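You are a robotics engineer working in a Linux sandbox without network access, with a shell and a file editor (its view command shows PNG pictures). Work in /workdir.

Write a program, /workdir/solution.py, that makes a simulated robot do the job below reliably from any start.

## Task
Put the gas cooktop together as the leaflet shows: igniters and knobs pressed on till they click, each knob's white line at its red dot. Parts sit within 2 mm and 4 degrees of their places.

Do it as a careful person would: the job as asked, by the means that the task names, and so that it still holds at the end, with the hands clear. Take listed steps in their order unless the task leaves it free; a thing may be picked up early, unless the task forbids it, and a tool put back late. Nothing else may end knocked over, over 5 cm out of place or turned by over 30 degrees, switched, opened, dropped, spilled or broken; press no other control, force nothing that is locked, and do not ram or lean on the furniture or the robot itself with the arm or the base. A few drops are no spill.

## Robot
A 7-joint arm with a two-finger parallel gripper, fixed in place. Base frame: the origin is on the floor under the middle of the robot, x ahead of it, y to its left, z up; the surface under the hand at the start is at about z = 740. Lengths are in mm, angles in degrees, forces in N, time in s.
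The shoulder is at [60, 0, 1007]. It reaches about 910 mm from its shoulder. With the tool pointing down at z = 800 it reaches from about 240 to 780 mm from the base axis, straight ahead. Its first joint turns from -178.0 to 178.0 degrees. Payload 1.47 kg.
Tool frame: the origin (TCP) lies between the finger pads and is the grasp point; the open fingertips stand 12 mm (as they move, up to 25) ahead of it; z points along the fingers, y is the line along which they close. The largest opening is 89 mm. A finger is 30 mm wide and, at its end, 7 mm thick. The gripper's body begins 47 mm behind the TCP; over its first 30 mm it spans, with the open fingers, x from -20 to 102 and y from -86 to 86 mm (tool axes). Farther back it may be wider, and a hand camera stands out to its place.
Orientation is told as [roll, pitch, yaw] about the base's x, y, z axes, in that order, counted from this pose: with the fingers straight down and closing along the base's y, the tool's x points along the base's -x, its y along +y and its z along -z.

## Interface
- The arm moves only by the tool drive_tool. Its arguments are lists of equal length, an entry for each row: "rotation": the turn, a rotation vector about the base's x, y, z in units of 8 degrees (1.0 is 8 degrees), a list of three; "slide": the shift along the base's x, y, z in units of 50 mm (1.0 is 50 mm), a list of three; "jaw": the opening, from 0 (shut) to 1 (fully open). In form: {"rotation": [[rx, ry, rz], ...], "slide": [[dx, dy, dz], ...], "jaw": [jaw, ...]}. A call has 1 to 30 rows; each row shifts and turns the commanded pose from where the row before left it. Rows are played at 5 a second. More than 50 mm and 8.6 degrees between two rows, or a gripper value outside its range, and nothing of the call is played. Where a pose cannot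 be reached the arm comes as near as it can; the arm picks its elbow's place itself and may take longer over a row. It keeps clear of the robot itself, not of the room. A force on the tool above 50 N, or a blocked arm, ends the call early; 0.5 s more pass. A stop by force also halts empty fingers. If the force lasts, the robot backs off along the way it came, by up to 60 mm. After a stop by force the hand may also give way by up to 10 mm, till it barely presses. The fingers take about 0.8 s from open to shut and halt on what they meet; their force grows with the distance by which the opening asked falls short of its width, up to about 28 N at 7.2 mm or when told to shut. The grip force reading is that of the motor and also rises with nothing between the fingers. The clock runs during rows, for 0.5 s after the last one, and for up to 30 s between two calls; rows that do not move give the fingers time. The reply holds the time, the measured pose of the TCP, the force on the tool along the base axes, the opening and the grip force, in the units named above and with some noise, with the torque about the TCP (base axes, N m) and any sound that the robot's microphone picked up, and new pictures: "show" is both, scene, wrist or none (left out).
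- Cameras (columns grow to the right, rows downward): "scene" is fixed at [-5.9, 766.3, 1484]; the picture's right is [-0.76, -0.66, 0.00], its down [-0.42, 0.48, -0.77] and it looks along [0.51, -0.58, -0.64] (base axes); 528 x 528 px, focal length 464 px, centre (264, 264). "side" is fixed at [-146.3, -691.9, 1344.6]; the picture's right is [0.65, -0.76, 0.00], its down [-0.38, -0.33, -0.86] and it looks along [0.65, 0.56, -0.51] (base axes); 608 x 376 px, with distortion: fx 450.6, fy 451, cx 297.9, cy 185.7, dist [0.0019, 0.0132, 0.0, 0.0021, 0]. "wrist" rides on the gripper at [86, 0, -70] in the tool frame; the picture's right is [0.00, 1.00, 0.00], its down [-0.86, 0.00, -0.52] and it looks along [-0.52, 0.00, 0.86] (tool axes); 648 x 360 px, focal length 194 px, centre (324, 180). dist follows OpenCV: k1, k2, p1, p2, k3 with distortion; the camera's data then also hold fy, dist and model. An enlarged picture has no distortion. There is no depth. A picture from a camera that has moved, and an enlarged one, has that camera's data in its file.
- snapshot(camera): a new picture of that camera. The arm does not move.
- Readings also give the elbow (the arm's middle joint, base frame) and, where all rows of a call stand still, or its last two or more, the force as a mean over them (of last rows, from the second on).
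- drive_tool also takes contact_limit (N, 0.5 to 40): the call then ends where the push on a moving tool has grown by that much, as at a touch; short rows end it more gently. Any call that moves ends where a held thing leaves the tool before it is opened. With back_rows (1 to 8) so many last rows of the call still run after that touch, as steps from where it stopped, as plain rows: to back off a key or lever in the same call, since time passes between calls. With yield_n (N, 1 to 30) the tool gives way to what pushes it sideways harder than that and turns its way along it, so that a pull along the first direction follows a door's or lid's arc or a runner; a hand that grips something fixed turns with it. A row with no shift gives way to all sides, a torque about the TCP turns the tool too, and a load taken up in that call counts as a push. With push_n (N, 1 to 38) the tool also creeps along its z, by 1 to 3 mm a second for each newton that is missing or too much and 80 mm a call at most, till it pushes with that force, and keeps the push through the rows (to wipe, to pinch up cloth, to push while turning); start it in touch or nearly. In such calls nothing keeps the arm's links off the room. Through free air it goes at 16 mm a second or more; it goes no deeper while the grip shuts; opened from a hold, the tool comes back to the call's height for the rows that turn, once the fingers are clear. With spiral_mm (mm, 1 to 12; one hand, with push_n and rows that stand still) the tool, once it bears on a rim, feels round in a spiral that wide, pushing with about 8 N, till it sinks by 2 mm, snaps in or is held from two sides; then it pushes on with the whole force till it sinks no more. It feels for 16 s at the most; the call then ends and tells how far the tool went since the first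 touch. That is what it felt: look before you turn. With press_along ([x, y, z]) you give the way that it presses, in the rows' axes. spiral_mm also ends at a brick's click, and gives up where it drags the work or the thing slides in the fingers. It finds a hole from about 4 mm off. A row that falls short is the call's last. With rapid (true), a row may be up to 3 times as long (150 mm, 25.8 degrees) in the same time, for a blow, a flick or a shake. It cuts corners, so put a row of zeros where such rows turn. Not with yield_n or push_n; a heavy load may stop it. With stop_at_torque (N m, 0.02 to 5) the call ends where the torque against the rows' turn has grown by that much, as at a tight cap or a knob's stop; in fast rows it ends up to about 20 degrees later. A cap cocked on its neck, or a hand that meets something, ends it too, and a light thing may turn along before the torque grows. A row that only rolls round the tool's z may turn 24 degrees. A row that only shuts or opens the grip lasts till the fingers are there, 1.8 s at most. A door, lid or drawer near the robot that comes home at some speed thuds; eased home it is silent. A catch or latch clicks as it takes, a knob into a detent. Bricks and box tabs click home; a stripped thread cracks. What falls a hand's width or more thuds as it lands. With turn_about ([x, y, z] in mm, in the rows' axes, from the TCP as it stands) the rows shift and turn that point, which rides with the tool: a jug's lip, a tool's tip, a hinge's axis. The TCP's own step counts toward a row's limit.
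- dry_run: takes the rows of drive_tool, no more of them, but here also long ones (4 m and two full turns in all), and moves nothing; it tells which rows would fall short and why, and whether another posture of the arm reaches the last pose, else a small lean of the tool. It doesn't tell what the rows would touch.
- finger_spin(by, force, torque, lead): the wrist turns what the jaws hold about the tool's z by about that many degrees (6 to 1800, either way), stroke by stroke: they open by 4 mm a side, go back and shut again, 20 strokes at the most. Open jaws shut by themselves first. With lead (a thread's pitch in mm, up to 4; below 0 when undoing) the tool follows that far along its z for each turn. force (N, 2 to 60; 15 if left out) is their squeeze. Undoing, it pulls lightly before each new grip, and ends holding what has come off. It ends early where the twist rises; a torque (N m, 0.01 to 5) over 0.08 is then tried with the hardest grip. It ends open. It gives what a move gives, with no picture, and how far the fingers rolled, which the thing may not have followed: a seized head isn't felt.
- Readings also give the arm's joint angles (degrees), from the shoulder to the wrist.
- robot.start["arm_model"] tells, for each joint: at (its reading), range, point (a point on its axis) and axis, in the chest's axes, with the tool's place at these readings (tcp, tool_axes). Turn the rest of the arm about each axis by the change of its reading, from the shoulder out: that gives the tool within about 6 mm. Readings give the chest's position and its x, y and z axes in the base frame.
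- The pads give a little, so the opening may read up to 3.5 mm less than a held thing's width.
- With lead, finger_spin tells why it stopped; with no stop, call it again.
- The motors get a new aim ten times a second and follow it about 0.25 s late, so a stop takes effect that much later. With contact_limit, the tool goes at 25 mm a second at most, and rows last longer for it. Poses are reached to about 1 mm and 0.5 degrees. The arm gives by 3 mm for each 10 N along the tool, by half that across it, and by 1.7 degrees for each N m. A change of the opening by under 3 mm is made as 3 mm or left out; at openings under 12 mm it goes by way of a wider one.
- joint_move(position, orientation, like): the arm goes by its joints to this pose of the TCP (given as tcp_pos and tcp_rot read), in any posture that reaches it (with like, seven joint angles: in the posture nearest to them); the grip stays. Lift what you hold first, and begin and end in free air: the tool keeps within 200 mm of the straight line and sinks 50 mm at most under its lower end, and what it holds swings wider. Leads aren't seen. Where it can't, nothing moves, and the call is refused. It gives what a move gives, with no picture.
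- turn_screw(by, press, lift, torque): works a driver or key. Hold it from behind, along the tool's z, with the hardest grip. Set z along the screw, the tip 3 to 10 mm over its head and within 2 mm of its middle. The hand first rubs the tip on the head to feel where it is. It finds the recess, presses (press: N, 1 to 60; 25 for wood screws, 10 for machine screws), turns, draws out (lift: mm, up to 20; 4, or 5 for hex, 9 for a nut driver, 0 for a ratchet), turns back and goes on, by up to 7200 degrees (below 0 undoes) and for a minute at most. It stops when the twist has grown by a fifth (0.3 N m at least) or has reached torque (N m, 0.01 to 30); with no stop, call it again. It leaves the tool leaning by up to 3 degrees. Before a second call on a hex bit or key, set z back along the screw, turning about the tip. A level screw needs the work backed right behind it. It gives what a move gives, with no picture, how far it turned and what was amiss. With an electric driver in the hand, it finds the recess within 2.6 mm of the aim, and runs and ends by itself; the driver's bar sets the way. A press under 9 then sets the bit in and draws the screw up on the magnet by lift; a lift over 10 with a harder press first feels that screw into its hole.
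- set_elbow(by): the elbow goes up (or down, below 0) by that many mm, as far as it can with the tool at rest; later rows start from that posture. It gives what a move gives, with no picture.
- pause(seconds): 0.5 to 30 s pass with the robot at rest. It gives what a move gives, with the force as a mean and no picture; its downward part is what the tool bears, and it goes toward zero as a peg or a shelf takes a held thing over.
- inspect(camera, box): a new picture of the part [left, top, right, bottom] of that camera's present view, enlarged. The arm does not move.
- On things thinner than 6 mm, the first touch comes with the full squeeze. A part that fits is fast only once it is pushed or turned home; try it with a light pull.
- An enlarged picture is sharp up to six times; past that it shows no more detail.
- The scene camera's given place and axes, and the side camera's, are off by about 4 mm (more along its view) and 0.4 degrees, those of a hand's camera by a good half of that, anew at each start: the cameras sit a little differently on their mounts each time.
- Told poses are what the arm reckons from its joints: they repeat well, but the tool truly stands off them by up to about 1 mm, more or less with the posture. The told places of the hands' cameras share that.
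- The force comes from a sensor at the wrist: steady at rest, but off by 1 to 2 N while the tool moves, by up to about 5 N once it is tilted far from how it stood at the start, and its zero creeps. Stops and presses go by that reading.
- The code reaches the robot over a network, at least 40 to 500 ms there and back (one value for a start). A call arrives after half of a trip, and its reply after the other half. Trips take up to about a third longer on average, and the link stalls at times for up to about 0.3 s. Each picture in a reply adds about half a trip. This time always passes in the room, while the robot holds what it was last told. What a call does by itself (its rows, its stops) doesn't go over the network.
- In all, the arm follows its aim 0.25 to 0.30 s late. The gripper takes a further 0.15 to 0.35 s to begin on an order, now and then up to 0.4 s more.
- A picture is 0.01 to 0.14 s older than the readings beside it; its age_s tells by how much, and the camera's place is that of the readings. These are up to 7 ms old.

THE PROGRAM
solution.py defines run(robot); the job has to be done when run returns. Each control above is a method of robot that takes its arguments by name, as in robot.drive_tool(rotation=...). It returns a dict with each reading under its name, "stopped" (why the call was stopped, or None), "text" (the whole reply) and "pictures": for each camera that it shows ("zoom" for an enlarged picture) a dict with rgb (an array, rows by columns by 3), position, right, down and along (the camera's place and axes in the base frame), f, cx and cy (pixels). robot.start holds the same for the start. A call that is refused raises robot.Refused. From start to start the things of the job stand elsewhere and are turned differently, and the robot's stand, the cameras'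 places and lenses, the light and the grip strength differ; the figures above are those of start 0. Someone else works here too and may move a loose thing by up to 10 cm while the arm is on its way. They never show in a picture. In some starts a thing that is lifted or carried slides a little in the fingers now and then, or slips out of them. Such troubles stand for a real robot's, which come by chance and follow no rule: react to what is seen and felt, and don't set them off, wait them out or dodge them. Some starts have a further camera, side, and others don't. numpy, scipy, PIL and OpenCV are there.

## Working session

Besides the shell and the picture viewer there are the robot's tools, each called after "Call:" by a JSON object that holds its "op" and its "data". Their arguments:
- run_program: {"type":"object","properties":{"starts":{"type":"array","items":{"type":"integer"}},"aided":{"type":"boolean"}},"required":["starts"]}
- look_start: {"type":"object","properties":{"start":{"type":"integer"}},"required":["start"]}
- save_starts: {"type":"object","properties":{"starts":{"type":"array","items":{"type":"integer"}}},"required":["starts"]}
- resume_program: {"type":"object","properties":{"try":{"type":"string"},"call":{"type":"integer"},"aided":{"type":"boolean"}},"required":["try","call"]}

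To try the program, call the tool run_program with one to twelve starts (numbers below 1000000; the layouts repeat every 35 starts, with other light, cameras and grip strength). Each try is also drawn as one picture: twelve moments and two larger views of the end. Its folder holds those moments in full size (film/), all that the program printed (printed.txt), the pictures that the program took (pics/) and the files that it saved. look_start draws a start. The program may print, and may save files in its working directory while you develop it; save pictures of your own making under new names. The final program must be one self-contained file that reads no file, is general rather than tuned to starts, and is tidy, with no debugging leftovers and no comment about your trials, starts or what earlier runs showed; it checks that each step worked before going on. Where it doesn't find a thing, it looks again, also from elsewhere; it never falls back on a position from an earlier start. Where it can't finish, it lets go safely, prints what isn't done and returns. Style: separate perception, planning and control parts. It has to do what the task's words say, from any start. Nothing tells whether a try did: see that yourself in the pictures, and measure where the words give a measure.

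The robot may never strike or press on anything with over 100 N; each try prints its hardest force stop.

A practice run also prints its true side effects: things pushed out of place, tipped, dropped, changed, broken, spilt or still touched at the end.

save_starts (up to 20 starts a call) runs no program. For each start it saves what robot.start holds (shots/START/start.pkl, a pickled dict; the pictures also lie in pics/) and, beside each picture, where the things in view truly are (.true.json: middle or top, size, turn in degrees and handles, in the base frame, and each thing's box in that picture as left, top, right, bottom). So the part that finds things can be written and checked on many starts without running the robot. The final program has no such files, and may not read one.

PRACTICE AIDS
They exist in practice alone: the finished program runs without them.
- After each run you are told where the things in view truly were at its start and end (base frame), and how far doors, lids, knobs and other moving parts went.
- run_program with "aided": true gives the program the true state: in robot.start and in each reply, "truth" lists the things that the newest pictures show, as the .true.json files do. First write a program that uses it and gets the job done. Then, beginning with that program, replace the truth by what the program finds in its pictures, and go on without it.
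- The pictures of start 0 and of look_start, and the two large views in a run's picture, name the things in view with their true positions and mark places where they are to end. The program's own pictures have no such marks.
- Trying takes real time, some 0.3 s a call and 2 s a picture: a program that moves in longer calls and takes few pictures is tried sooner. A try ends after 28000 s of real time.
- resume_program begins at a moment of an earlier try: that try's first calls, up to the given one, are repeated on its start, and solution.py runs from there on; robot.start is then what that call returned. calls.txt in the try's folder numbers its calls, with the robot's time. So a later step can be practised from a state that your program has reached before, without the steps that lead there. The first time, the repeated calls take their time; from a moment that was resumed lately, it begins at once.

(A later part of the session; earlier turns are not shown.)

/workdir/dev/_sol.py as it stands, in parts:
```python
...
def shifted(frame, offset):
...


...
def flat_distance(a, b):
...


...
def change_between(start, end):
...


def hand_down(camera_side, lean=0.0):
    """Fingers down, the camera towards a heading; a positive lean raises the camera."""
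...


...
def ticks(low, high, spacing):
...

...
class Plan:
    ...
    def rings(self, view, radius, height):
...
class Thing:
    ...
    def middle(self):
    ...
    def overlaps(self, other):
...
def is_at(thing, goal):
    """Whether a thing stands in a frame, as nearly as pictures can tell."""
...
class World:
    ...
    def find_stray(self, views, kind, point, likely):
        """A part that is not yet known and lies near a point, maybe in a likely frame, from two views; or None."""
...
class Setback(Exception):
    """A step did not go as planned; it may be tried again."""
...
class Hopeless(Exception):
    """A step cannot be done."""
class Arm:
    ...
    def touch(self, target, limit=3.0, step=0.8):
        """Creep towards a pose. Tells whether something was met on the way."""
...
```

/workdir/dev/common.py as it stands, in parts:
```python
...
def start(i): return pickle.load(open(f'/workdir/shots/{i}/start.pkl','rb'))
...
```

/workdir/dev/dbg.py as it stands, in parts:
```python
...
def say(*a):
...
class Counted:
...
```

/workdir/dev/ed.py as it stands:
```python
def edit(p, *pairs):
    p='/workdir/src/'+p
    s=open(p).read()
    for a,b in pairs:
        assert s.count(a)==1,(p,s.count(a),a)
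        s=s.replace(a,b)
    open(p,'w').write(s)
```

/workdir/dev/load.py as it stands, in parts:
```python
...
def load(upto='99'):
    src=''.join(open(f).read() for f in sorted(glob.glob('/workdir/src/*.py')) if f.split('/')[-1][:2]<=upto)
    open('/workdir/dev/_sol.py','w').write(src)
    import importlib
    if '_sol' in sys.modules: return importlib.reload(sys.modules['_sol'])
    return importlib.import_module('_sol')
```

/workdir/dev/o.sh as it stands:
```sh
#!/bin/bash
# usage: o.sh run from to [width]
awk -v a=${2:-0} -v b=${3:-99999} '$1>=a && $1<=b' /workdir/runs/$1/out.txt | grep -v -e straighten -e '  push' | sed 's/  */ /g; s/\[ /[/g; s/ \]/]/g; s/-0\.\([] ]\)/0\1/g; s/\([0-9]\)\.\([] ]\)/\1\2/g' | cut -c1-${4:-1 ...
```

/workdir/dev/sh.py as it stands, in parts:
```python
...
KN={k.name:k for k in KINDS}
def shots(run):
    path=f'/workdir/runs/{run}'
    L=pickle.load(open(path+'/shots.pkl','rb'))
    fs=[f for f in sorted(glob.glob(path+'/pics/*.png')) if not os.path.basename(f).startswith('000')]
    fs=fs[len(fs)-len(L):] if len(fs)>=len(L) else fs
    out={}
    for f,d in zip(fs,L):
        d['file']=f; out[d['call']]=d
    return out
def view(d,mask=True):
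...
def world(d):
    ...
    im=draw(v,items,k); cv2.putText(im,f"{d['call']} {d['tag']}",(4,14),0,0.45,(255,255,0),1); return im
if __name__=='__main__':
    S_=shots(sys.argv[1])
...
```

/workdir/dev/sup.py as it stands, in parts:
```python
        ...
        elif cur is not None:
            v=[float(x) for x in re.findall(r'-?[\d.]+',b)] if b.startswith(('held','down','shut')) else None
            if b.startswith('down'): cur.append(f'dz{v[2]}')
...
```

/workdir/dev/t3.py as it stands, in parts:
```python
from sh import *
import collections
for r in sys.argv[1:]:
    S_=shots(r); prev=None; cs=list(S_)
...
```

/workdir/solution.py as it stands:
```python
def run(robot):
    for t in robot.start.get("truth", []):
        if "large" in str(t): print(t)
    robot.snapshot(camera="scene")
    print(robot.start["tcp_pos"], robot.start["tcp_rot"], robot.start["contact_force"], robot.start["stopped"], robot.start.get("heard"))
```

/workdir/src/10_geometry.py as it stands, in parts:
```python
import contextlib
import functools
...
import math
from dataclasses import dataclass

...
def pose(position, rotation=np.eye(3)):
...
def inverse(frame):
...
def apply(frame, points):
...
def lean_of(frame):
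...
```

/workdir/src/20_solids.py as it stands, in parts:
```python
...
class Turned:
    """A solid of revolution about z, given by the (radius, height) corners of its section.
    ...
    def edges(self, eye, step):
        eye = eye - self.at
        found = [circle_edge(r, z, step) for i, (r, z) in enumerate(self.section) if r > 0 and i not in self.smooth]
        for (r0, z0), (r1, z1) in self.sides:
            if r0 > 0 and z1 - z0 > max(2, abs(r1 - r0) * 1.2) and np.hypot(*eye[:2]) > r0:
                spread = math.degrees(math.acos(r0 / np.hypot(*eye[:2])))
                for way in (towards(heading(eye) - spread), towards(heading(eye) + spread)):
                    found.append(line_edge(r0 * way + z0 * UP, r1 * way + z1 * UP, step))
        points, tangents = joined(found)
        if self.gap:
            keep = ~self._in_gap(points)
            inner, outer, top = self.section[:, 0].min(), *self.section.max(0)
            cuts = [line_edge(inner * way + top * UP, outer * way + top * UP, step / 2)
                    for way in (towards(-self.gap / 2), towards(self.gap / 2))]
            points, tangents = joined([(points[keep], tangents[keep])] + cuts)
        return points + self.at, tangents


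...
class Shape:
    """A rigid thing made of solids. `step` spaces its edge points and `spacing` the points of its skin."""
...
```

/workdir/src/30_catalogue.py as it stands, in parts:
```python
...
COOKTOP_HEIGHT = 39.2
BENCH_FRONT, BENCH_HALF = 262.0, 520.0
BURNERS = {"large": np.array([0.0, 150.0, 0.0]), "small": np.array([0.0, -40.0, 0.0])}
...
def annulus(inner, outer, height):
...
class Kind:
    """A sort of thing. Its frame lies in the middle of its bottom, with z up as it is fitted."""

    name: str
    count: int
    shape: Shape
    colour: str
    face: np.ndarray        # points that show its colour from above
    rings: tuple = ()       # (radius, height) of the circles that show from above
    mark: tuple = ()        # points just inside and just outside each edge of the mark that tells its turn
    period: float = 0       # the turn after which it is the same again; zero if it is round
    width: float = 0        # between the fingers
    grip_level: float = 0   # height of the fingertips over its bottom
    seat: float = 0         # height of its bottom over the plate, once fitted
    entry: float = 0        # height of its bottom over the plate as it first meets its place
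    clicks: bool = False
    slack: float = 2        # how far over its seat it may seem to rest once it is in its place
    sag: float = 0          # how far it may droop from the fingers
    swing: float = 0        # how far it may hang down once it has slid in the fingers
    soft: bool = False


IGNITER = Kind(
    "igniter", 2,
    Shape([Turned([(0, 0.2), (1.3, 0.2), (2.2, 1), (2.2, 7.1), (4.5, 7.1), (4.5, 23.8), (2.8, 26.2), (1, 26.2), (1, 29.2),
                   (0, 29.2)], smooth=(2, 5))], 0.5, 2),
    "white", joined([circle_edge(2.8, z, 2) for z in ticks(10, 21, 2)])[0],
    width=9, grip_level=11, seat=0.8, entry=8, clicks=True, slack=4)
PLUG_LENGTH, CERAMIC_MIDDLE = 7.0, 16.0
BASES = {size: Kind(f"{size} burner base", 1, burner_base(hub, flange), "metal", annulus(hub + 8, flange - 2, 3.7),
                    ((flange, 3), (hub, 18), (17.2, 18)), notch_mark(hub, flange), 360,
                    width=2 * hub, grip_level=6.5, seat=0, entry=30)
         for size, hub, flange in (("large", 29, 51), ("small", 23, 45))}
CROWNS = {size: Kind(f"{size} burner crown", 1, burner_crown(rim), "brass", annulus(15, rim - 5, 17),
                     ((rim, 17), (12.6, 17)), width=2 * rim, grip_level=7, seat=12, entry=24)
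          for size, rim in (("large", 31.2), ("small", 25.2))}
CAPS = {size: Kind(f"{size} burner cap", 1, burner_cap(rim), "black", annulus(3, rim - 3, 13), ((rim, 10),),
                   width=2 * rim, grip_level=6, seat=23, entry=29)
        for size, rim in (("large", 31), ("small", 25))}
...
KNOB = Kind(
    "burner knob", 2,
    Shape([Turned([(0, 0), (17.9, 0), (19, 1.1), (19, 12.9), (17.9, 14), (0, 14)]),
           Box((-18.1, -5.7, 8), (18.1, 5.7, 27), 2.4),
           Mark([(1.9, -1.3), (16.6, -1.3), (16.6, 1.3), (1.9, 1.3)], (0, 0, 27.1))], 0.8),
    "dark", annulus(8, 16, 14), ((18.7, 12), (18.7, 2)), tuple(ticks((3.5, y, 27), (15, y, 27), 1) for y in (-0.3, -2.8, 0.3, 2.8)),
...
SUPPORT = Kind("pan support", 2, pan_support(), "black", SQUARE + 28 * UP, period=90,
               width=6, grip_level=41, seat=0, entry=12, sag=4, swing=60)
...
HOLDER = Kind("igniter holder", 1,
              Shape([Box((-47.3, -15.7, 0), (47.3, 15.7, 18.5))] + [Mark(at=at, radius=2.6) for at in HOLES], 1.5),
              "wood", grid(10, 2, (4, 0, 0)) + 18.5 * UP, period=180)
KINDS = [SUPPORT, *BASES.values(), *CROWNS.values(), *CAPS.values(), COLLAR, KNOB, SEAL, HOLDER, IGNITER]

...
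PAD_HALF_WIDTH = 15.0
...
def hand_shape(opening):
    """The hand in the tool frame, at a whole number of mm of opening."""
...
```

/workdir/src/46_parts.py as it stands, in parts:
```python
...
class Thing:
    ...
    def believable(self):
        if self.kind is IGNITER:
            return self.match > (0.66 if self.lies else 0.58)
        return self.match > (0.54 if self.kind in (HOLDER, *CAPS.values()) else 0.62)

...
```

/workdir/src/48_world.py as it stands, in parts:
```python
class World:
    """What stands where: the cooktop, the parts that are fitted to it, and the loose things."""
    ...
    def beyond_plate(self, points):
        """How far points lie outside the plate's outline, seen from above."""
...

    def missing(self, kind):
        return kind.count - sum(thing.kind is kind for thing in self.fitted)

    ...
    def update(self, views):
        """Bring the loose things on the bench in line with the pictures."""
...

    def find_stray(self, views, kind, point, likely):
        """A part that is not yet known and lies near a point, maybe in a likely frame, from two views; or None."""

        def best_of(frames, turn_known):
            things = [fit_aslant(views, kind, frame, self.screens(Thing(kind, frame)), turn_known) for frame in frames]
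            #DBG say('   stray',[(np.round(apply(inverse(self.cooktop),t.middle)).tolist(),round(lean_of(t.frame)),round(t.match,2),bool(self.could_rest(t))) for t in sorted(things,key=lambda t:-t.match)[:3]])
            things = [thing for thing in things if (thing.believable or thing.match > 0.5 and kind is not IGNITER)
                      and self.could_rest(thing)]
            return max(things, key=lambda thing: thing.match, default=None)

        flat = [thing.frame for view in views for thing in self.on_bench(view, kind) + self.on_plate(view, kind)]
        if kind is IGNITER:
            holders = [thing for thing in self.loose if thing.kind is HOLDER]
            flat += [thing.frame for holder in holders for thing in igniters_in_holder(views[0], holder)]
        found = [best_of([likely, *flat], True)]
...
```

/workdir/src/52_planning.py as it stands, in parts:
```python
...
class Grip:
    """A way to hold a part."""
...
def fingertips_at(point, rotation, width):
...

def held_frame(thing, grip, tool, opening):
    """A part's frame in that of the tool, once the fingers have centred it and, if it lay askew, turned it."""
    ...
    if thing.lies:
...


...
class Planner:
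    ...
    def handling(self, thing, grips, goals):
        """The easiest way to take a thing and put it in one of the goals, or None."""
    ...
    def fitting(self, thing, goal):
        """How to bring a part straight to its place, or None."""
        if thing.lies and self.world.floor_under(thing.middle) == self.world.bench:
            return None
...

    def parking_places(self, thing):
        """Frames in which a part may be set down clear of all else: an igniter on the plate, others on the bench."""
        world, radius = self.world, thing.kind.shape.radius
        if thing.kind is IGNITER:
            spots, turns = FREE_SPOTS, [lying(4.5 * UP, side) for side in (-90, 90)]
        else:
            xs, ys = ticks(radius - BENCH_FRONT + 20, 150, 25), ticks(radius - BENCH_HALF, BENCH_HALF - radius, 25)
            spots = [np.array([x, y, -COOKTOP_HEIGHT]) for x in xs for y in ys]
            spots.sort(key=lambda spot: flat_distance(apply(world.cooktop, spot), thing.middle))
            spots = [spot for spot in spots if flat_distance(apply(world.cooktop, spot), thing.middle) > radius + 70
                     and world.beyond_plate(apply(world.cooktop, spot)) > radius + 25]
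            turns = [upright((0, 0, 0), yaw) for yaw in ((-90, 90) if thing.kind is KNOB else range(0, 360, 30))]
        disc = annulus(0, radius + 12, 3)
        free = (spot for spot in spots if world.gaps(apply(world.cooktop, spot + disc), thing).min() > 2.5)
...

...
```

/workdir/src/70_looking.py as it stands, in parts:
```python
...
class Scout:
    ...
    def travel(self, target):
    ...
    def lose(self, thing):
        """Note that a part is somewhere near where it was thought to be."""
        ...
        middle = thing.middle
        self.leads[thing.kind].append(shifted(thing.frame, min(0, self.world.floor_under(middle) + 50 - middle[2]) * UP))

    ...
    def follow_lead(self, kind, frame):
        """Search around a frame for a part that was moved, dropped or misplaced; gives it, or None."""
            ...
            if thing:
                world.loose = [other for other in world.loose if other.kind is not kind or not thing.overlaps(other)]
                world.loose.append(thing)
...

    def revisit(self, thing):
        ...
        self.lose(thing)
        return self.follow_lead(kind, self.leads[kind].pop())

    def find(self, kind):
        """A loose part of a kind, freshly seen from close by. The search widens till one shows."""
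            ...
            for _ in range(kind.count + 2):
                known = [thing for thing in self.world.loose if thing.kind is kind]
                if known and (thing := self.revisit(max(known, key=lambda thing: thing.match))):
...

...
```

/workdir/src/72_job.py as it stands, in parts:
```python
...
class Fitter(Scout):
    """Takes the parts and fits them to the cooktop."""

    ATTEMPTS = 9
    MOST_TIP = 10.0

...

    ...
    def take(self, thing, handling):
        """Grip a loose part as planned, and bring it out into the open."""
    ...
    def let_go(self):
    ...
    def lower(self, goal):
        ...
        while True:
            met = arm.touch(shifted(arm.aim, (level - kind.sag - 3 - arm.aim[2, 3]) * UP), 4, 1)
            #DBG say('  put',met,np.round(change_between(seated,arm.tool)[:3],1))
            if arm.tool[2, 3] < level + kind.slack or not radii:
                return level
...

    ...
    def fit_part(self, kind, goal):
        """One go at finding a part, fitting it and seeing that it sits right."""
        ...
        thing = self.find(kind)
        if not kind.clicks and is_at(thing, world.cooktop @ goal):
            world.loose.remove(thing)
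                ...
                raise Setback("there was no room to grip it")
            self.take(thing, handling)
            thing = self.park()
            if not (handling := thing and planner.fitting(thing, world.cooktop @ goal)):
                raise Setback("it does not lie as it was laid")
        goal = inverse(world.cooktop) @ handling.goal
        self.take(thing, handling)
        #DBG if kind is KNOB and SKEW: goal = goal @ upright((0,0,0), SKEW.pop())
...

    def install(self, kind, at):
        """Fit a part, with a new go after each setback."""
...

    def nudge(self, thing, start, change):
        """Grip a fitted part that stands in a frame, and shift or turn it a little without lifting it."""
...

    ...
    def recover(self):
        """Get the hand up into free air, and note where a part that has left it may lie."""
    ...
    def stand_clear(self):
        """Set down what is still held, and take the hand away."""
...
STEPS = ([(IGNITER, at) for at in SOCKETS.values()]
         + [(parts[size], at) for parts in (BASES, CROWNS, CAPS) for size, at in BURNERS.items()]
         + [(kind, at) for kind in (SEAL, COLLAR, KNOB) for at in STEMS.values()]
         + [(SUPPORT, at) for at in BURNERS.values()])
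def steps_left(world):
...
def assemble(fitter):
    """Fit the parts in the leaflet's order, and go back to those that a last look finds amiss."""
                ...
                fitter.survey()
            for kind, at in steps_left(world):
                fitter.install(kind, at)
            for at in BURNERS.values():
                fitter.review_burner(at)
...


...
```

Call:
{"op": "resume_program", "data": {"try": "026_start27", "call": 252, "aided": true}}

```text
start 27: the program ran to its end; ended at 526 s after 1 calls; force stops 0; side effects: ck crown1 is still touched; picture: runs/030_start27/film.png
truly, at the start (base frame, mm): large burner base middle [477.0, 381.0, 749.0], turned 24.0 degrees; large burner crown middle [400.0, 527.0, 749.0], turned 100.0 degrees; large burner cap middle [503.0, 530.0, 747.0], turned -92.0 degrees; pan support middle [766.0, 420.0, 766.0], turned 13.0 degrees; knob seal middle [341.0, -31.0, 744.0], turned 155.0 degrees; knob collar middle [360.0, -112.0, 745.0], turned 170.0 degrees; small burner base middle [465.0, -342.0, 749.0], turned -86.0 degrees; small burner crown middle [449.0, -462.0, 749.0], turned -154.0 degrees; small burner cap middle [362.0, -322.0, 747.0], turned 127.0 degrees; pan support middle [754.0, -347.0, 766.0], turned 60.0 degrees; knob seal middle [392.0, 44.0, 744.0], turned 84.0 degrees; knob collar middle [378.0, -234.0, 745.0], turned 8.0 degrees; igniter middle [391.0, 91.0, 744.0], turned -90.0 degrees; burner knob middle [343.0, 289.0, 753.0], turned -176.0 degrees; igniter middle [359.0, 168.0, 744.0], turned -175.0 degrees; burner knob middle [374.0, 220.0, 753.0], turned -154.0 degrees
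truly, at the end (base frame, mm): large burner base middle [569.0, 192.0, 788.0], turned -90.0 degrees; large burner crown middle [613.0, 272.0, 799.0], turned -124.0 degrees; large burner cap middle [503.0, 530.0, 747.0], turned -92.0 degrees; pan support middle [766.0, 420.0, 766.0], turned 13.0 degrees; knob seal middle [341.0, -31.0, 744.0], turned 155.0 degrees; knob collar middle [360.0, -112.0, 745.0], turned 170.0 degrees; small burner base middle [571.0, 2.0, 788.0], turned -90.0 degrees; small burner crown middle [571.0, 1.0, 799.0], turned -104.0 degrees; small burner cap middle [362.0, -322.0, 747.0], turned 127.0 degrees; pan support middle [754.0, -347.0, 766.0], turned 60.0 degrees; knob seal middle [392.0, 44.0, 744.0], turned 84.0 degrees; knob collar middle [378.0, -234.0, 745.0], turned 8.0 degrees; igniter middle [604.0, 2.0, 795.0], turned 98.0 degrees; burner knob middle [343.0, 289.0, 753.0], turned -176.0 degrees; igniter middle [610.0, 192.0, 795.0], turned 34.0 degrees; burner knob middle [374.0, 220.0, 753.0], turned -154.0 degrees
{'name': 'large burner base', 'centre': [570.0, 192.0, 788.0], 'size': [100.0, 100.0, 18.0], 'yaw': -90.0, 'tilt': 0, 'foot_top_z': [779.0, 797.0]}
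{'name': 'large burner crown', 'centre': [571.0, 192.0, 799.0], 'size': [60.0, 60.0, 17.0], 'yaw': 60.0, 'tilt': 0, 'foot_top_z': [790.0, 808.0]}
{'name': 'large burner cap', 'centre': [503.0, 530.0, 747.0], 'size': [62.0, 62.0, 14.0], 'yaw': -92.0, 'tilt': 0, 'foot_top_z': [740.0, 754.0]}
[570.1, 1.7, 821.0] [0.2, -0.1, 179.8] [0.2, -0.6, 0.3] stopped in row 18: the force on the tool changed by as much as was asked; the commanded pose now lies on the row's line, as far along as the tool got None
```

```bash
cd /workdir/dev; cat > /tmp/e.py <<'EOF'
import sys; sys.path.insert(0,'/workdir/dev')
from ed import edit
edit('30_catalogue.py',
('''    soft: bool = False

''','''    soft: bool = False
    righted: "Kind" = None  # for a part that lies on its face, the kind that it is the right way up

    @property
    def part(self):
        return self.righted or self


def overturned(kind, rings, grip_level):
    """A round kind as it lies on its face."""
    solid, = kind.shape.solids
    top = solid.section[:, 1].max()
    shape = Shape([Turned([(radius, top - height) for radius, height in solid.section], smooth=solid.smooth)])
    face = annulus(rings[1][0] + 3, rings[0][0] - 3, rings[0][1])
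    return replace(kind, shape=shape, face=face, rings=rings, grip_level=grip_level, righted=kind)

'''),
('''KINDS = [SUPPORT''','''OVERTURNED = {**{kind: overturned(kind, ((kind.width / 2, 11), (16, 17), (12, 17)), 2) for kind in CROWNS.values()},
              **{kind: overturned(kind, ((kind.width / 2, 7), (11.7, 14)), 1.2) for kind in CAPS.values()}}
KINDS = [SUPPORT'''))
edit('10_geometry.py',("from dataclasses import dataclass","from dataclasses import dataclass, replace"),("import contextlib","import collections\nimport contextlib"))
edit('20_solids.py',("if r0 > 0 and z1 - z0 > max(2, abs(r1 - r0) * 1.2)","if r0 > 0 and outwards * (z1 - z0) > max(2, abs(r1 - r0) * 1.2)")) if 0 else None
edit('30_catalogue.py',
("""    top = solid.section[:, 1].max()
    shape = Shape([Turned([(radius, top - height) for radius, height in solid.section], smooth=solid.smooth)])
""","""    top, last = solid.section[:, 1].max(), len(solid.section) - 1
    shape = Shape([Turned([(radius, top - height) for radius, height in solid.section[::-1]],
                          smooth=[last - corner for corner in solid.smooth])])
"""))
edit('46_parts.py',("self.kind in (HOLDER, *CAPS.values())","self.kind.part in (HOLDER, *CAPS.values())"))
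EOF
python /tmp/e.py; cd ..; ./build.sh; cd dev; cat load.py; cat > o1.py <<'EOF'
from sh import *
import time
S.say=lambda *a:None
# twin against proper kind, on all search pairs for crowns and caps
def pairs(run):
    S_=shots(run); L=open(f'/workdir/runs/{run}/out.txt').read().splitlines(); cs=list(S_)
    for l in L:
        t=l.split()
        if len(t)>4 and t[1]=='lead' and t[4] in('crown','cap'):
            c=int(t[0]); i=cs.index(c)
            import re
            at=np.array([float(x) for x in re.findall(r'-?[\d.]+',l.split('[')[1].split(']')[0])])
            yield c,KN[' '.join(t[2:5])],S_[cs[i-1]],S_[c],at
def test(run,c,kind,a,b,at):
    W=world(b); W.fitted=[t for t in W.fitted if t.kind is not kind]; W.loose=[t for t in W.loose if t.kind is not kind]
    vs=[view(a),view(b)]; p=apply(W.cooktop,at); out=[]
    for k in (kind,OVERTURNED[kind]):
        t0=time.time(); t=W.find_stray(vs,k,p,pose(p))
        out.append('None' if t is None else f'{np.round(apply(inverse(W.cooktop),t.middle))} l{lean_of(t.frame):.0f} m{t.match:.2f} e{t.evidence:.0f} {time.time()-t0:.0f}s')
    print(run,c,kind.name,' | '.join(out),flush=True)
if __name__=='__main__':
    S_=shots('026_start27'); k=KN['large burner crown']
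    cs=list(S_)
    for c in (286,299,305,335): test('026',c,k,S_[cs[cs.index(c)-1]],S_[c],np.array([0,150,0.]))
    for run in sorted(os.listdir('/workdir/runs')):
        if run[:3] in('019','020','023','025'):
            for x in pairs(run): test(run,*x)
EOF
export OMP_NUM_THREADS=1 OPENBLAS_NUM_THREADS=1; python o1.py 2>&1 | sed 's/  */ /g'
```

```text
import glob,sys,types
def load(upto='99'):
    src=''.join(open(f).read() for f in sorted(glob.glob('/workdir/src/*.py')) if f.split('/')[-1][:2]<=upto)
    open('/workdir/dev/_sol.py','w').write(src)
    import importlib
    if '_sol' in sys.modules: return importlib.reload(sys.modules['_sol'])
    return importlib.import_module('_sol')
026 286 large burner crown [ 40. 239. 3.] l4 m0.83 e189 1s | [ 40. 239. 8.] l0 m0.89 e253 1s
026 299 large burner crown None | None
026 305 large burner crown [ 40. 238. 4.] l5 m0.86 e204 1s | [ 39. 239. 8.] l0 m0.88 e244 1s
026 335 large burner crown [ 42. 230. 8.] l0 m0.65 e99 5s | None
019_start10 193 small burner crown [ -34. -502. -31.] l0 m0.84 e175 1s | [ -33. -501. -26.] l10 m0.55 e53 4s
020_start14 241 large burner crown [-37. 510. -31.] l0 m0.90 e223 1s | [-36. 510. -28.] l9 m0.63 e101 3s
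020_start6 264 large burner cap [-145. 323. -32.] l0 m0.86 e119 0s | [-146. 324. -32.] l0 m0.70 e150 4s
023_start11 230 large burner crown [-71. 348. -31.] l0 m0.81 e179 1s | [-71. 347. -27.] l5 m0.55 e57 4s
023_start11 324 small burner cap [-224. -395. -32.] l0 m0.89 e103 0s | None
023_start16 247 small burner crown [-152. -321. -31.] l0 m0.79 e153 1s | None
023_start18 234 large burner crown [-127. 462. -31.] l0 m0.77 e157 1s | None
025_start28 271 large burner cap [-182. 450. -32.] l0 m0.91 e131 0s | [-182. 450. -28.] l8 m0.73 e166 4s
025_start30 236 small burner crown [ -54. -492. -31.] l0 m0.79 e149 1s | [ -54. -491. -23.] l10 m0.52 e35 5s
025_start30 252 small burner crown [ -41. -384. -31.] l0 m0.81 e162 1s | [ -41. -384. -31.] l0 m0.48 e14 5s
```

```bash
cd /workdir/dev; cat > /tmp/e.py <<'EOF'
import sys; sys.path.insert(0,'/workdir/dev')
from ed import edit
edit('48_world.py',
("""    def find_stray(self, views, kind, point, likely):
        \"\"\"A part that is not yet known and lies near a point, maybe in a likely frame, from two views; or None.\"\"\"
""","""    def find_stray(self, views, kind, point, likely):
        \"\"\"A part that is not yet known and lies near a point, either way up, from two views; or None.\"\"\"
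        thing = self.fit_stray(views, kind, point, likely)
        other = kind in OVERTURNED and self.fit_stray(views, OVERTURNED[kind], point, likely)
        return other if other and other.match > max(0.66, thing.match - 0.08 if thing else 0) else thing

    def fit_stray(self, views, kind, point, likely):
        \"\"\"The best fit of a kind near a point, on a floor, on other things or in a likely frame; or None.\"\"\"
"""),
("""    def missing(self, kind):""","""    def topmost(self, point):
        \"\"\"The highest of the parts that are fitted at a place, or None.\"\"\"
        stack = [thing for thing in self.fitted if flat_distance(thing.middle, point) < 10]
        return max(stack, key=lambda thing: thing.middle[2], default=None)

    def missing(self, kind):"""))
edit('70_looking.py',
("self.leads[thing.kind].append","self.leads[thing.kind.part].append"),
("if other.kind is not kind or not thing.overlaps(other)]","if other.kind.part is not kind or not thing.overlaps(other)]"),
("return self.follow_lead(kind, self.leads[kind].pop())\n\n    def find","return self.follow_lead(kind.part, self.leads[kind.part].pop())\n\n    def find"),
("known = [thing for thing in self.world.loose if thing.kind is kind]","known = [thing for thing in self.world.loose if thing.kind.part is kind]"))
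edit('52_planning.py',
("def held_frame(thing, grip, tool, opening):",'''def righting_grip(kind):
    """The slanted grip on a part that lies on its face, and the frame, over a floor, from which it falls right way up."""
    rotation = hand_down(0, 62)
    grip = Grip(fingertips_at([3.5, 0, 1] + PAD_HALF_WIDTH * rotation[:, 0], rotation, kind.width), kind.width)
    tool = pose((0, 0, 0), hand_down(0, -50))
    tipped = tool @ inverse(grip.tool)
    points = np.r_[apply(tipped, kind.shape.skin), apply(tool, hand_shape(round(kind.width)).skin)]
    return grip, shifted(tipped, np.r_[-apply(tipped, kind.shape.middle)[:2] - [20, 0], 4 - points[:, 2].min()])


def held_frame(thing, grip, tool, opening):'''),
('''        """How to bring a part straight to its place, or None."""
''','''        """How to bring a part straight to its place, or, if it lies on its face, to where it falls right; or None."""
        if thing.kind.righted:
            grip, tipped = righting_grip(thing.kind)
            places = self.parking_places(thing, 35)
            return self.handling(thing, [grip], [place @ tipped for place in places]) if places else None
'''),
("    def parking_places(self, thing):","    def parking_places(self, thing, room=12):"),
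("disc = annulus(0, radius + 12, 3)","disc = annulus(0, radius + room, 3)"),
("world.beyond_plate(apply(world.cooktop, spot)) > radius + 25]","world.beyond_plate(apply(world.cooktop, spot)) > radius + room + 13]"),
("ticks(radius - BENCH_FRONT + 20, 150, 25), ticks(radius - BENCH_HALF, BENCH_HALF - radius, 25)",
 "ticks(reach + 8 - BENCH_FRONT, 150, 25), ticks(reach - BENCH_HALF, BENCH_HALF - reach, 25)"),
("        world, radius = self.world, thing.kind.shape.radius\n","        world, reach = self.world, thing.kind.shape.radius + room\n"),
("thing.middle) > radius + 70","thing.middle) > reach + 58"),
("> radius + room + 13]","> reach + 13]"),
("annulus(0, radius + room, 3)","annulus(0, reach, 3)"))
edit('30_catalogue.py',("BENCH_FRONT, BENCH_HALF = 262.0, 520.0","BENCH_FRONT, BENCH_HALF = 262.0, 532.0"))
s=open('/workdir/src/72_job.py').read()
edit('72_job.py',
("""            met = arm.touch(shifted(arm.aim, (level - kind.sag - 3 - arm.aim[2, 3]) * UP), 4, 1)
            #DBG say('  put',met,np.round(change_between(seated,arm.tool)[:3],1))
""","""            met = arm.touch(shifted(arm.aim, (level - kind.sag - 7 - arm.aim[2, 3]) * UP), 4, 1)
            #DBG say('  put',met,np.round(change_between(seated,arm.tool)[:3],1))
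            if not met and (beneath := self.world.topmost(apply(self.world.cooktop, goal[:3, 3]))):
                self.lose(beneath)
                raise Setback(f"the {beneath.kind.name} is no longer there to bear it")
"""),
("        if not kind.clicks and is_at(thing,","        if thing.kind is kind and not kind.clicks and is_at(thing,"),
("""        self.take(thing, handling)
        #DBG if kind is KNOB and""","""        self.take(thing, handling)
        if thing.kind.righted:
            self.travel(handling.goal @ handling.grip.tool)
            self.lose(self.let_go())
            raise Setback("it lay on its face")
        #DBG if kind is KNOB and"""),
(s[s.index("    def install(self, kind, at):"):s.index("    def nudge(")],'''    def install(self):
        """Work on the first step that is not done, with a new go after each setback, till all are done."""
        goes = collections.Counter()
        while steps := steps_left(self.world):
            kind, at = steps[0]
            goes[kind, tuple(at)] += 1
            if goes[kind, tuple(at)] > self.MOST_GOES:
                raise Hopeless(f"the {kind.name} could not be fitted")
            try:
                self.fit_part(kind, pose(at + kind.seat * UP))
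                self.doubts.clear()
            except Setback as trouble:
                print(f"{kind.name}: {trouble}")
                #DBG say('SETBACK',kind.name,trouble)
                self.recover()

'''),
("    ATTEMPTS = 9\n","    MOST_GOES = 10\n"),
("""            for kind, at in steps_left(world):
                fitter.install(kind, at)
""","""            fitter.install()
"""))
EOF
python /tmp/e.py; cd ..; ./build.sh; grep -n "BENCH_HALF" src/*.py | cut -c1-150; cat > dev/x5.py <<'EOF'


def run(robot):
    S = pickle.load(open('/workdir/runs/026_start27/shots.pkl', 'rb')); d = [s for s in S if s['call'] == 256][0]
    st = dict(pickle.load(open('/workdir/shots/27/start.pkl', 'rb'))); st.update({k: v for k, v in robot.start.items() if k != 'pictures'})
    c = Counted(robot); c.start = st
    arm = Arm(c); arm.mount = d['mount']
    KN = {k.name: k for k in KINDS}
    W = World(d['cooktop']); W.fitted = [Thing(KN[n], f) for n, f in d['fitted']]; W.loose = [Thing(KN[n], f, m) for n, f, m in d['loose']]
    del STEPS[8:]
    f = Fitter(arm, W)
    assemble(f); f.stand_clear()
EOF
ls shots | tr '\n' ' '; cat dev/x5.py >> solution.py
```

```text
src/30_catalogue.py:9:BENCH_FRONT, BENCH_HALF = 262.0, 532.0
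src/52_planning.py:205:            xs, ys = ticks(reach + 8 - BENCH_FRONT, 150, 25), ticks(reach - BENCH_HALF, BENCH_HALF - reach, 25)
0 1 10 11 12 13 14 15 16 17 18 19 2 20 21 22 23 24 25 26 27 28 29 3 30 31 32 33 34 4 5 6 7 8 9 
```

Call:
{"op": "resume_program", "data": {"try": "026_start27", "call": 256}}

```text
start 27: the program ran to its end; ended at 812 s after 138 calls; force stops 0; side effects: none; picture: runs/031_start27/film.png
truly, at the start (base frame, mm): large burner base middle [477.0, 381.0, 749.0], turned 24.0 degrees; large burner crown middle [400.0, 527.0, 749.0], turned 100.0 degrees; large burner cap middle [503.0, 530.0, 747.0], turned -92.0 degrees; pan support middle [766.0, 420.0, 766.0], turned 13.0 degrees; knob seal middle [341.0, -31.0, 744.0], turned 155.0 degrees; knob collar middle [360.0, -112.0, 745.0], turned 170.0 degrees; small burner base middle [465.0, -342.0, 749.0], turned -86.0 degrees; small burner crown middle [449.0, -462.0, 749.0], turned -154.0 degrees; small burner cap middle [362.0, -322.0, 747.0], turned 127.0 degrees; pan support middle [754.0, -347.0, 766.0], turned 60.0 degrees; knob seal middle [392.0, 44.0, 744.0], turned 84.0 degrees; knob collar middle [378.0, -234.0, 745.0], turned 8.0 degrees; igniter middle [391.0, 91.0, 744.0], turned -90.0 degrees; burner knob middle [343.0, 289.0, 753.0], turned -176.0 degrees; igniter middle [359.0, 168.0, 744.0], turned -175.0 degrees; burner knob middle [374.0, 220.0, 753.0], turned -154.0 degrees
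truly, at the end (base frame, mm): large burner base middle [571.0, 192.0, 788.0], turned -88.0 degrees; large burner crown middle [571.0, 192.0, 799.0], turned -26.0 degrees; large burner cap middle [571.0, 192.0, 809.0], turned -122.0 degrees; pan support middle [766.0, 420.0, 766.0], turned 13.0 degrees; knob seal middle [341.0, -31.0, 744.0], turned 155.0 degrees; knob collar middle [360.0, -112.0, 745.0], turned 170.0 degrees; small burner base middle [571.0, 2.0, 788.0], turned -90.0 degrees; small burner crown middle [571.0, 1.0, 799.0], turned -104.0 degrees; small burner cap middle [571.0, 1.0, 809.0], turned 177.0 degrees; pan support middle [754.0, -347.0, 766.0], turned 60.0 degrees; knob seal middle [392.0, 44.0, 744.0], turned 84.0 degrees; knob collar middle [378.0, -234.0, 745.0], turned 8.0 degrees; igniter middle [604.0, 2.0, 795.0], turned 98.0 degrees; burner knob middle [343.0, 289.0, 753.0], turned -176.0 degrees; igniter middle [610.0, 192.0, 795.0], turned 34.0 degrees; burner knob middle [374.0, 220.0, 753.0], turned -154.0 degrees
large burner cap: the large burner crown is no longer there to bear it
large burner crown: it lay on its face
```

```bash
cd /workdir; dev/o.sh 031_start27 0 140 150 | grep -v -e again -e "cooktop 0" -e shut | head -48; cd dev; python sh.py 031_start27 | cut -c1-900
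```

```text
 0 extra {'3.46 times; it has an f, cx and cy of its own': ''}
 6 take large burner cap [-65 488 -32] m 0.94 cost 0.0 open 74 w 62 at [0 0 27] lean 0 roll 0 0
 12 down False [-0.2 0.1 0.8]
 17 held 0.79 [0 -0.1 0 0 0 0] 0.80 [0.4 -0.1 -0.4 0 0 0]
 20 put False [0.2 -0.3 -6.3]
 20 SETBACK large burner cap the large burner crown is no longer there to bear it
 21 still held 61.6 27.3
 23 held 0.80 [-0.2 -0.1 -0.2 0 0 0] 0.81 [0.3 -0.1 -0.7 0 0.1 0]
 26 landed [0.6 -0.4 0.9]
 30 parked 0.91 [-1 -0.7 0]
 36 stray [([40.0, 238.0, 4.0], 3, 0.84, True), ([40.0, 239.0, 3.0], 3, 0.82, True), ([1.0, 150.0, 20.0], 3, 0.0, True)]
 36 stray [([39.0, 239.0, 9.0], 5, 0.91, True), ([39.0, 239.0, 9.0], 5, 0.91, True), ([1.0, 150.0, 13.0], 3, 0.0, False)]
 36 lead large burner crown [0 150 0] 250 (array([39.7, 238.7, 8.5]), 0, 0.89)
 36 take large burner crown [40 239 8] m 0.89 cost 1.7 open 74 w 62 at [-8 0 24] lean 62 roll -98 78
 43 down False [-0.6 -0.7 1.5]
 53 SETBACK large burner crown it lay on its face
 61 stray [([-68.0, 381.0, -31.0], 1, 0.8, True), ([-68.0, 381.0, -31.0], 1, 0.8, True), ([-55.0, 348.0, 3.0], 114, 0.11, False)]
 61 stray [([-54.0, 349.0, 6.0], 111, 0.15, False)]
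 61 stray [([-68.0, 381.0, -26.0], 1, 0.61, False), ([-68.0, 380.0, -23.0], 4, 0.61, False), ([-68.0, 380.0, -27.0], 7, 0.55, True)]
 61 lead large burner crown [-55 348 -40] 250 (array([-68 , 380.6, -31.2]), 0, 0.8)
 61 take large burner crown [-68 381 -31] m 0.80 cost 0.0 open 74 w 62 at [0 0 28] lean 0 roll -4 -1
 67 down False [0.6 -0.4 1.1]
 72 held 0.80 [0.3 0 0.3 0 0 0] 0.79 [-0.1 -0.1 0.6 0 1 0]
 76 put True [0.3 0.4 5]
 77 rub 1.8 [-0.5 0.2] -0.1 [1.3 0.4 3.8]
 78 rub 1.8 [1 -1.2] -3.5 [-2.8 0 0.5]
 80 put True [1 -0.8 -1.6]
 84 check 0.84 [2.1 -0.6 0]
 87 take large burner cap [5 316 -33] m 0.91 cost 0.0 open 74 w 62 at [0 0 27] lean 0 roll -5 -1
 93 down False [-0.2 0.1 0.1]
 98 held 0.77 [0.3 0.1 0.2 0 0 0] 0.77 [0.4 0.1 0.1 0 0 0]
101 put True [0.6 0 -1]
105 check 0.83 [1.4 0 0]
111 take small burner cap [-209 -364 -33] m 0.88 cost 0.0 open 62 w 50 at [0 0 29] lean 0 roll -3 0
117 down False [0.1 0.1 0.8]
122 held 0.82 [0 0 0 0 0 0] 0.82 [0 0 0 0 0 0]
126 put True [0.7 -0.3 -0.9]
130 check 0.76 [1.4 -0.3 0]
134 check 0.91 [1 -0.3 0]
137 check 0.87 [1.1 -0.5 0]
6 view_from_above<revisit | 9 zoom_on<approach | 17 zoom_on<sight_load | 18 sight_cooktop<poise | 23 zoom_on<sight_load | 30 zoom_on<park | 33 view_from_above<search | 36 view_from_above<search | 40 zoom_on<approach | 58 view_from_above<search | 61 view_from_above<search | 64 zoom_on<approach | 72 zoom_on<sight_load | 73 sight_cooktop<poise | 84 zoom_on<fit_part | 87 view_from_above<revisit | 90 zoom_on<approach | 98 zoom_on<sight_load | 99 sight_cooktop<poise | 105 zoom_on<fit_part | 111 view_from_above<revisit | 114 zoom_on<approach | 122 zoom_on<sight_load | 123 sight_cooktop<poise | 130 zoom_on<fit_part | 134 view_from_above<review_burner | 137 view_from_above<review_burner
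```

```bash
cd /workdir; ls; cat build.sh; wc -l src/*.py; cat dev/dbg.py
```

```text
build.sh
dev
pics
runs
shots
solution.py
src
start0
#!/bin/bash
# usage: build.sh [final]
cd /workdir
if [ "$1" = final ]; then cat src/*.py | grep -v '^ *#DBG ' > solution.py
else (cat src/*.py | sed 's/^\( *\)#DBG /\1/'; cat dev/dbg.py) > solution.py; fi
python -c "import ast;ast.parse(open('solution.py').read())"
    95 src/10_geometry.py
   202 src/20_solids.py
   173 src/30_catalogue.py
   123 src/40_view.py
    55 src/42_fit.py
   123 src/44_cooktop.py
   258 src/46_parts.py
   161 src/48_world.py
    59 src/50_kinematics.py
   333 src/52_planning.py
   200 src/60_arm.py
   246 src/70_looking.py
   362 src/72_job.py
  2390 total


import pickle, time
np.set_printoptions(precision=2, suppress=True, linewidth=200)
KEYS = {'stopped','clock','tcp_pos','tcp_rot','contact_force','wrist_torque','gripper_width','gripper_force','joint angles','elbow','chest position','chest axes','text','pictures','arm_model','truth','mean force','stops so far',"joints allow a turn about the tool's z of"}
SHOTS = []
ONLY = []
SKEW = []
DROP = 0.0
import random
RNG = random.Random()
FUSE = [None]
CALLS = [0]
def say(*a):
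    with open('out.txt', 'a') as f: f.write(f'{CALLS[0]:3d} ' + ' '.join(map(str, a)) + '\n')
def extra(reply):
    e = {k: reply[k] for k in set(reply) - KEYS if not k.startswith('stopped in row')}
    if e: say('    extra', e)
def keep(arm, view):
    import sys
    fr = sys._getframe(2); tag = fr.f_code.co_name + '<' + fr.f_back.f_code.co_name
    w = fr.f_locals.get('self'); load = getattr(w, 'load', None); world = getattr(w, 'world', None)
    SHOTS.append(dict(call=CALLS[0], tag=tag, tool=arm.tool.copy(), opening=arm.opening, mount=arm.mount.copy(),
                      load=load and (load.kind.name, load.frame.copy()), cooktop=world and world.cooktop.copy(),
                      fitted=world and [(t.kind.name, t.frame.copy()) for t in world.fitted],
                      loose=world and [(t.kind.name, t.frame.copy(), t.match) for t in world.loose]))
    pickle.dump(SHOTS, open('shots.pkl', 'wb'))
def inject(w):
    FUSE[0] = RNG.randint(3, 24) if RNG.random() < DROP else None
class Counted:
    def __init__(s, r): s.r = r; s.start = r.start; s.Refused = r.Refused
    def __getattr__(s, n):
        f = getattr(s.r, n)
        def g(**k):
            CALLS[0] += 1
            if n == 'drive_tool' and FUSE[0] is not None:
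                if 'contact_limit' in k: FUSE[0] = None
                elif FUSE[0] < len(k['jaw']):
                    i = FUSE[0]; FUSE[0] = None; m = min(len(k['jaw']), i + 4); pad = i + 4 - m if i < 26 else 0
                    r = f(slide=k['slide'][:m] + [[0, 0, 0]] * pad, rotation=k['rotation'][:m] + [[0, 0, 0]] * pad, jaw=k['jaw'][:i] + [1.0] * (m - i + pad))
                    r['stopped'] = 'INJECTED: the held thing left the tool'; return r
                else: FUSE[0] -= len(k['jaw'])
            return f(**k)
        return g
_run = run
def run(robot):
    t = time.process_time()
    RNG.seed(str(robot.start['tcp_pos']))
    if ONLY: STEPS[:] = [s for s in STEPS if s[0] in ONLY]
    _run(Counted(robot))
    say('END cpu', round(time.process_time() - t))
```

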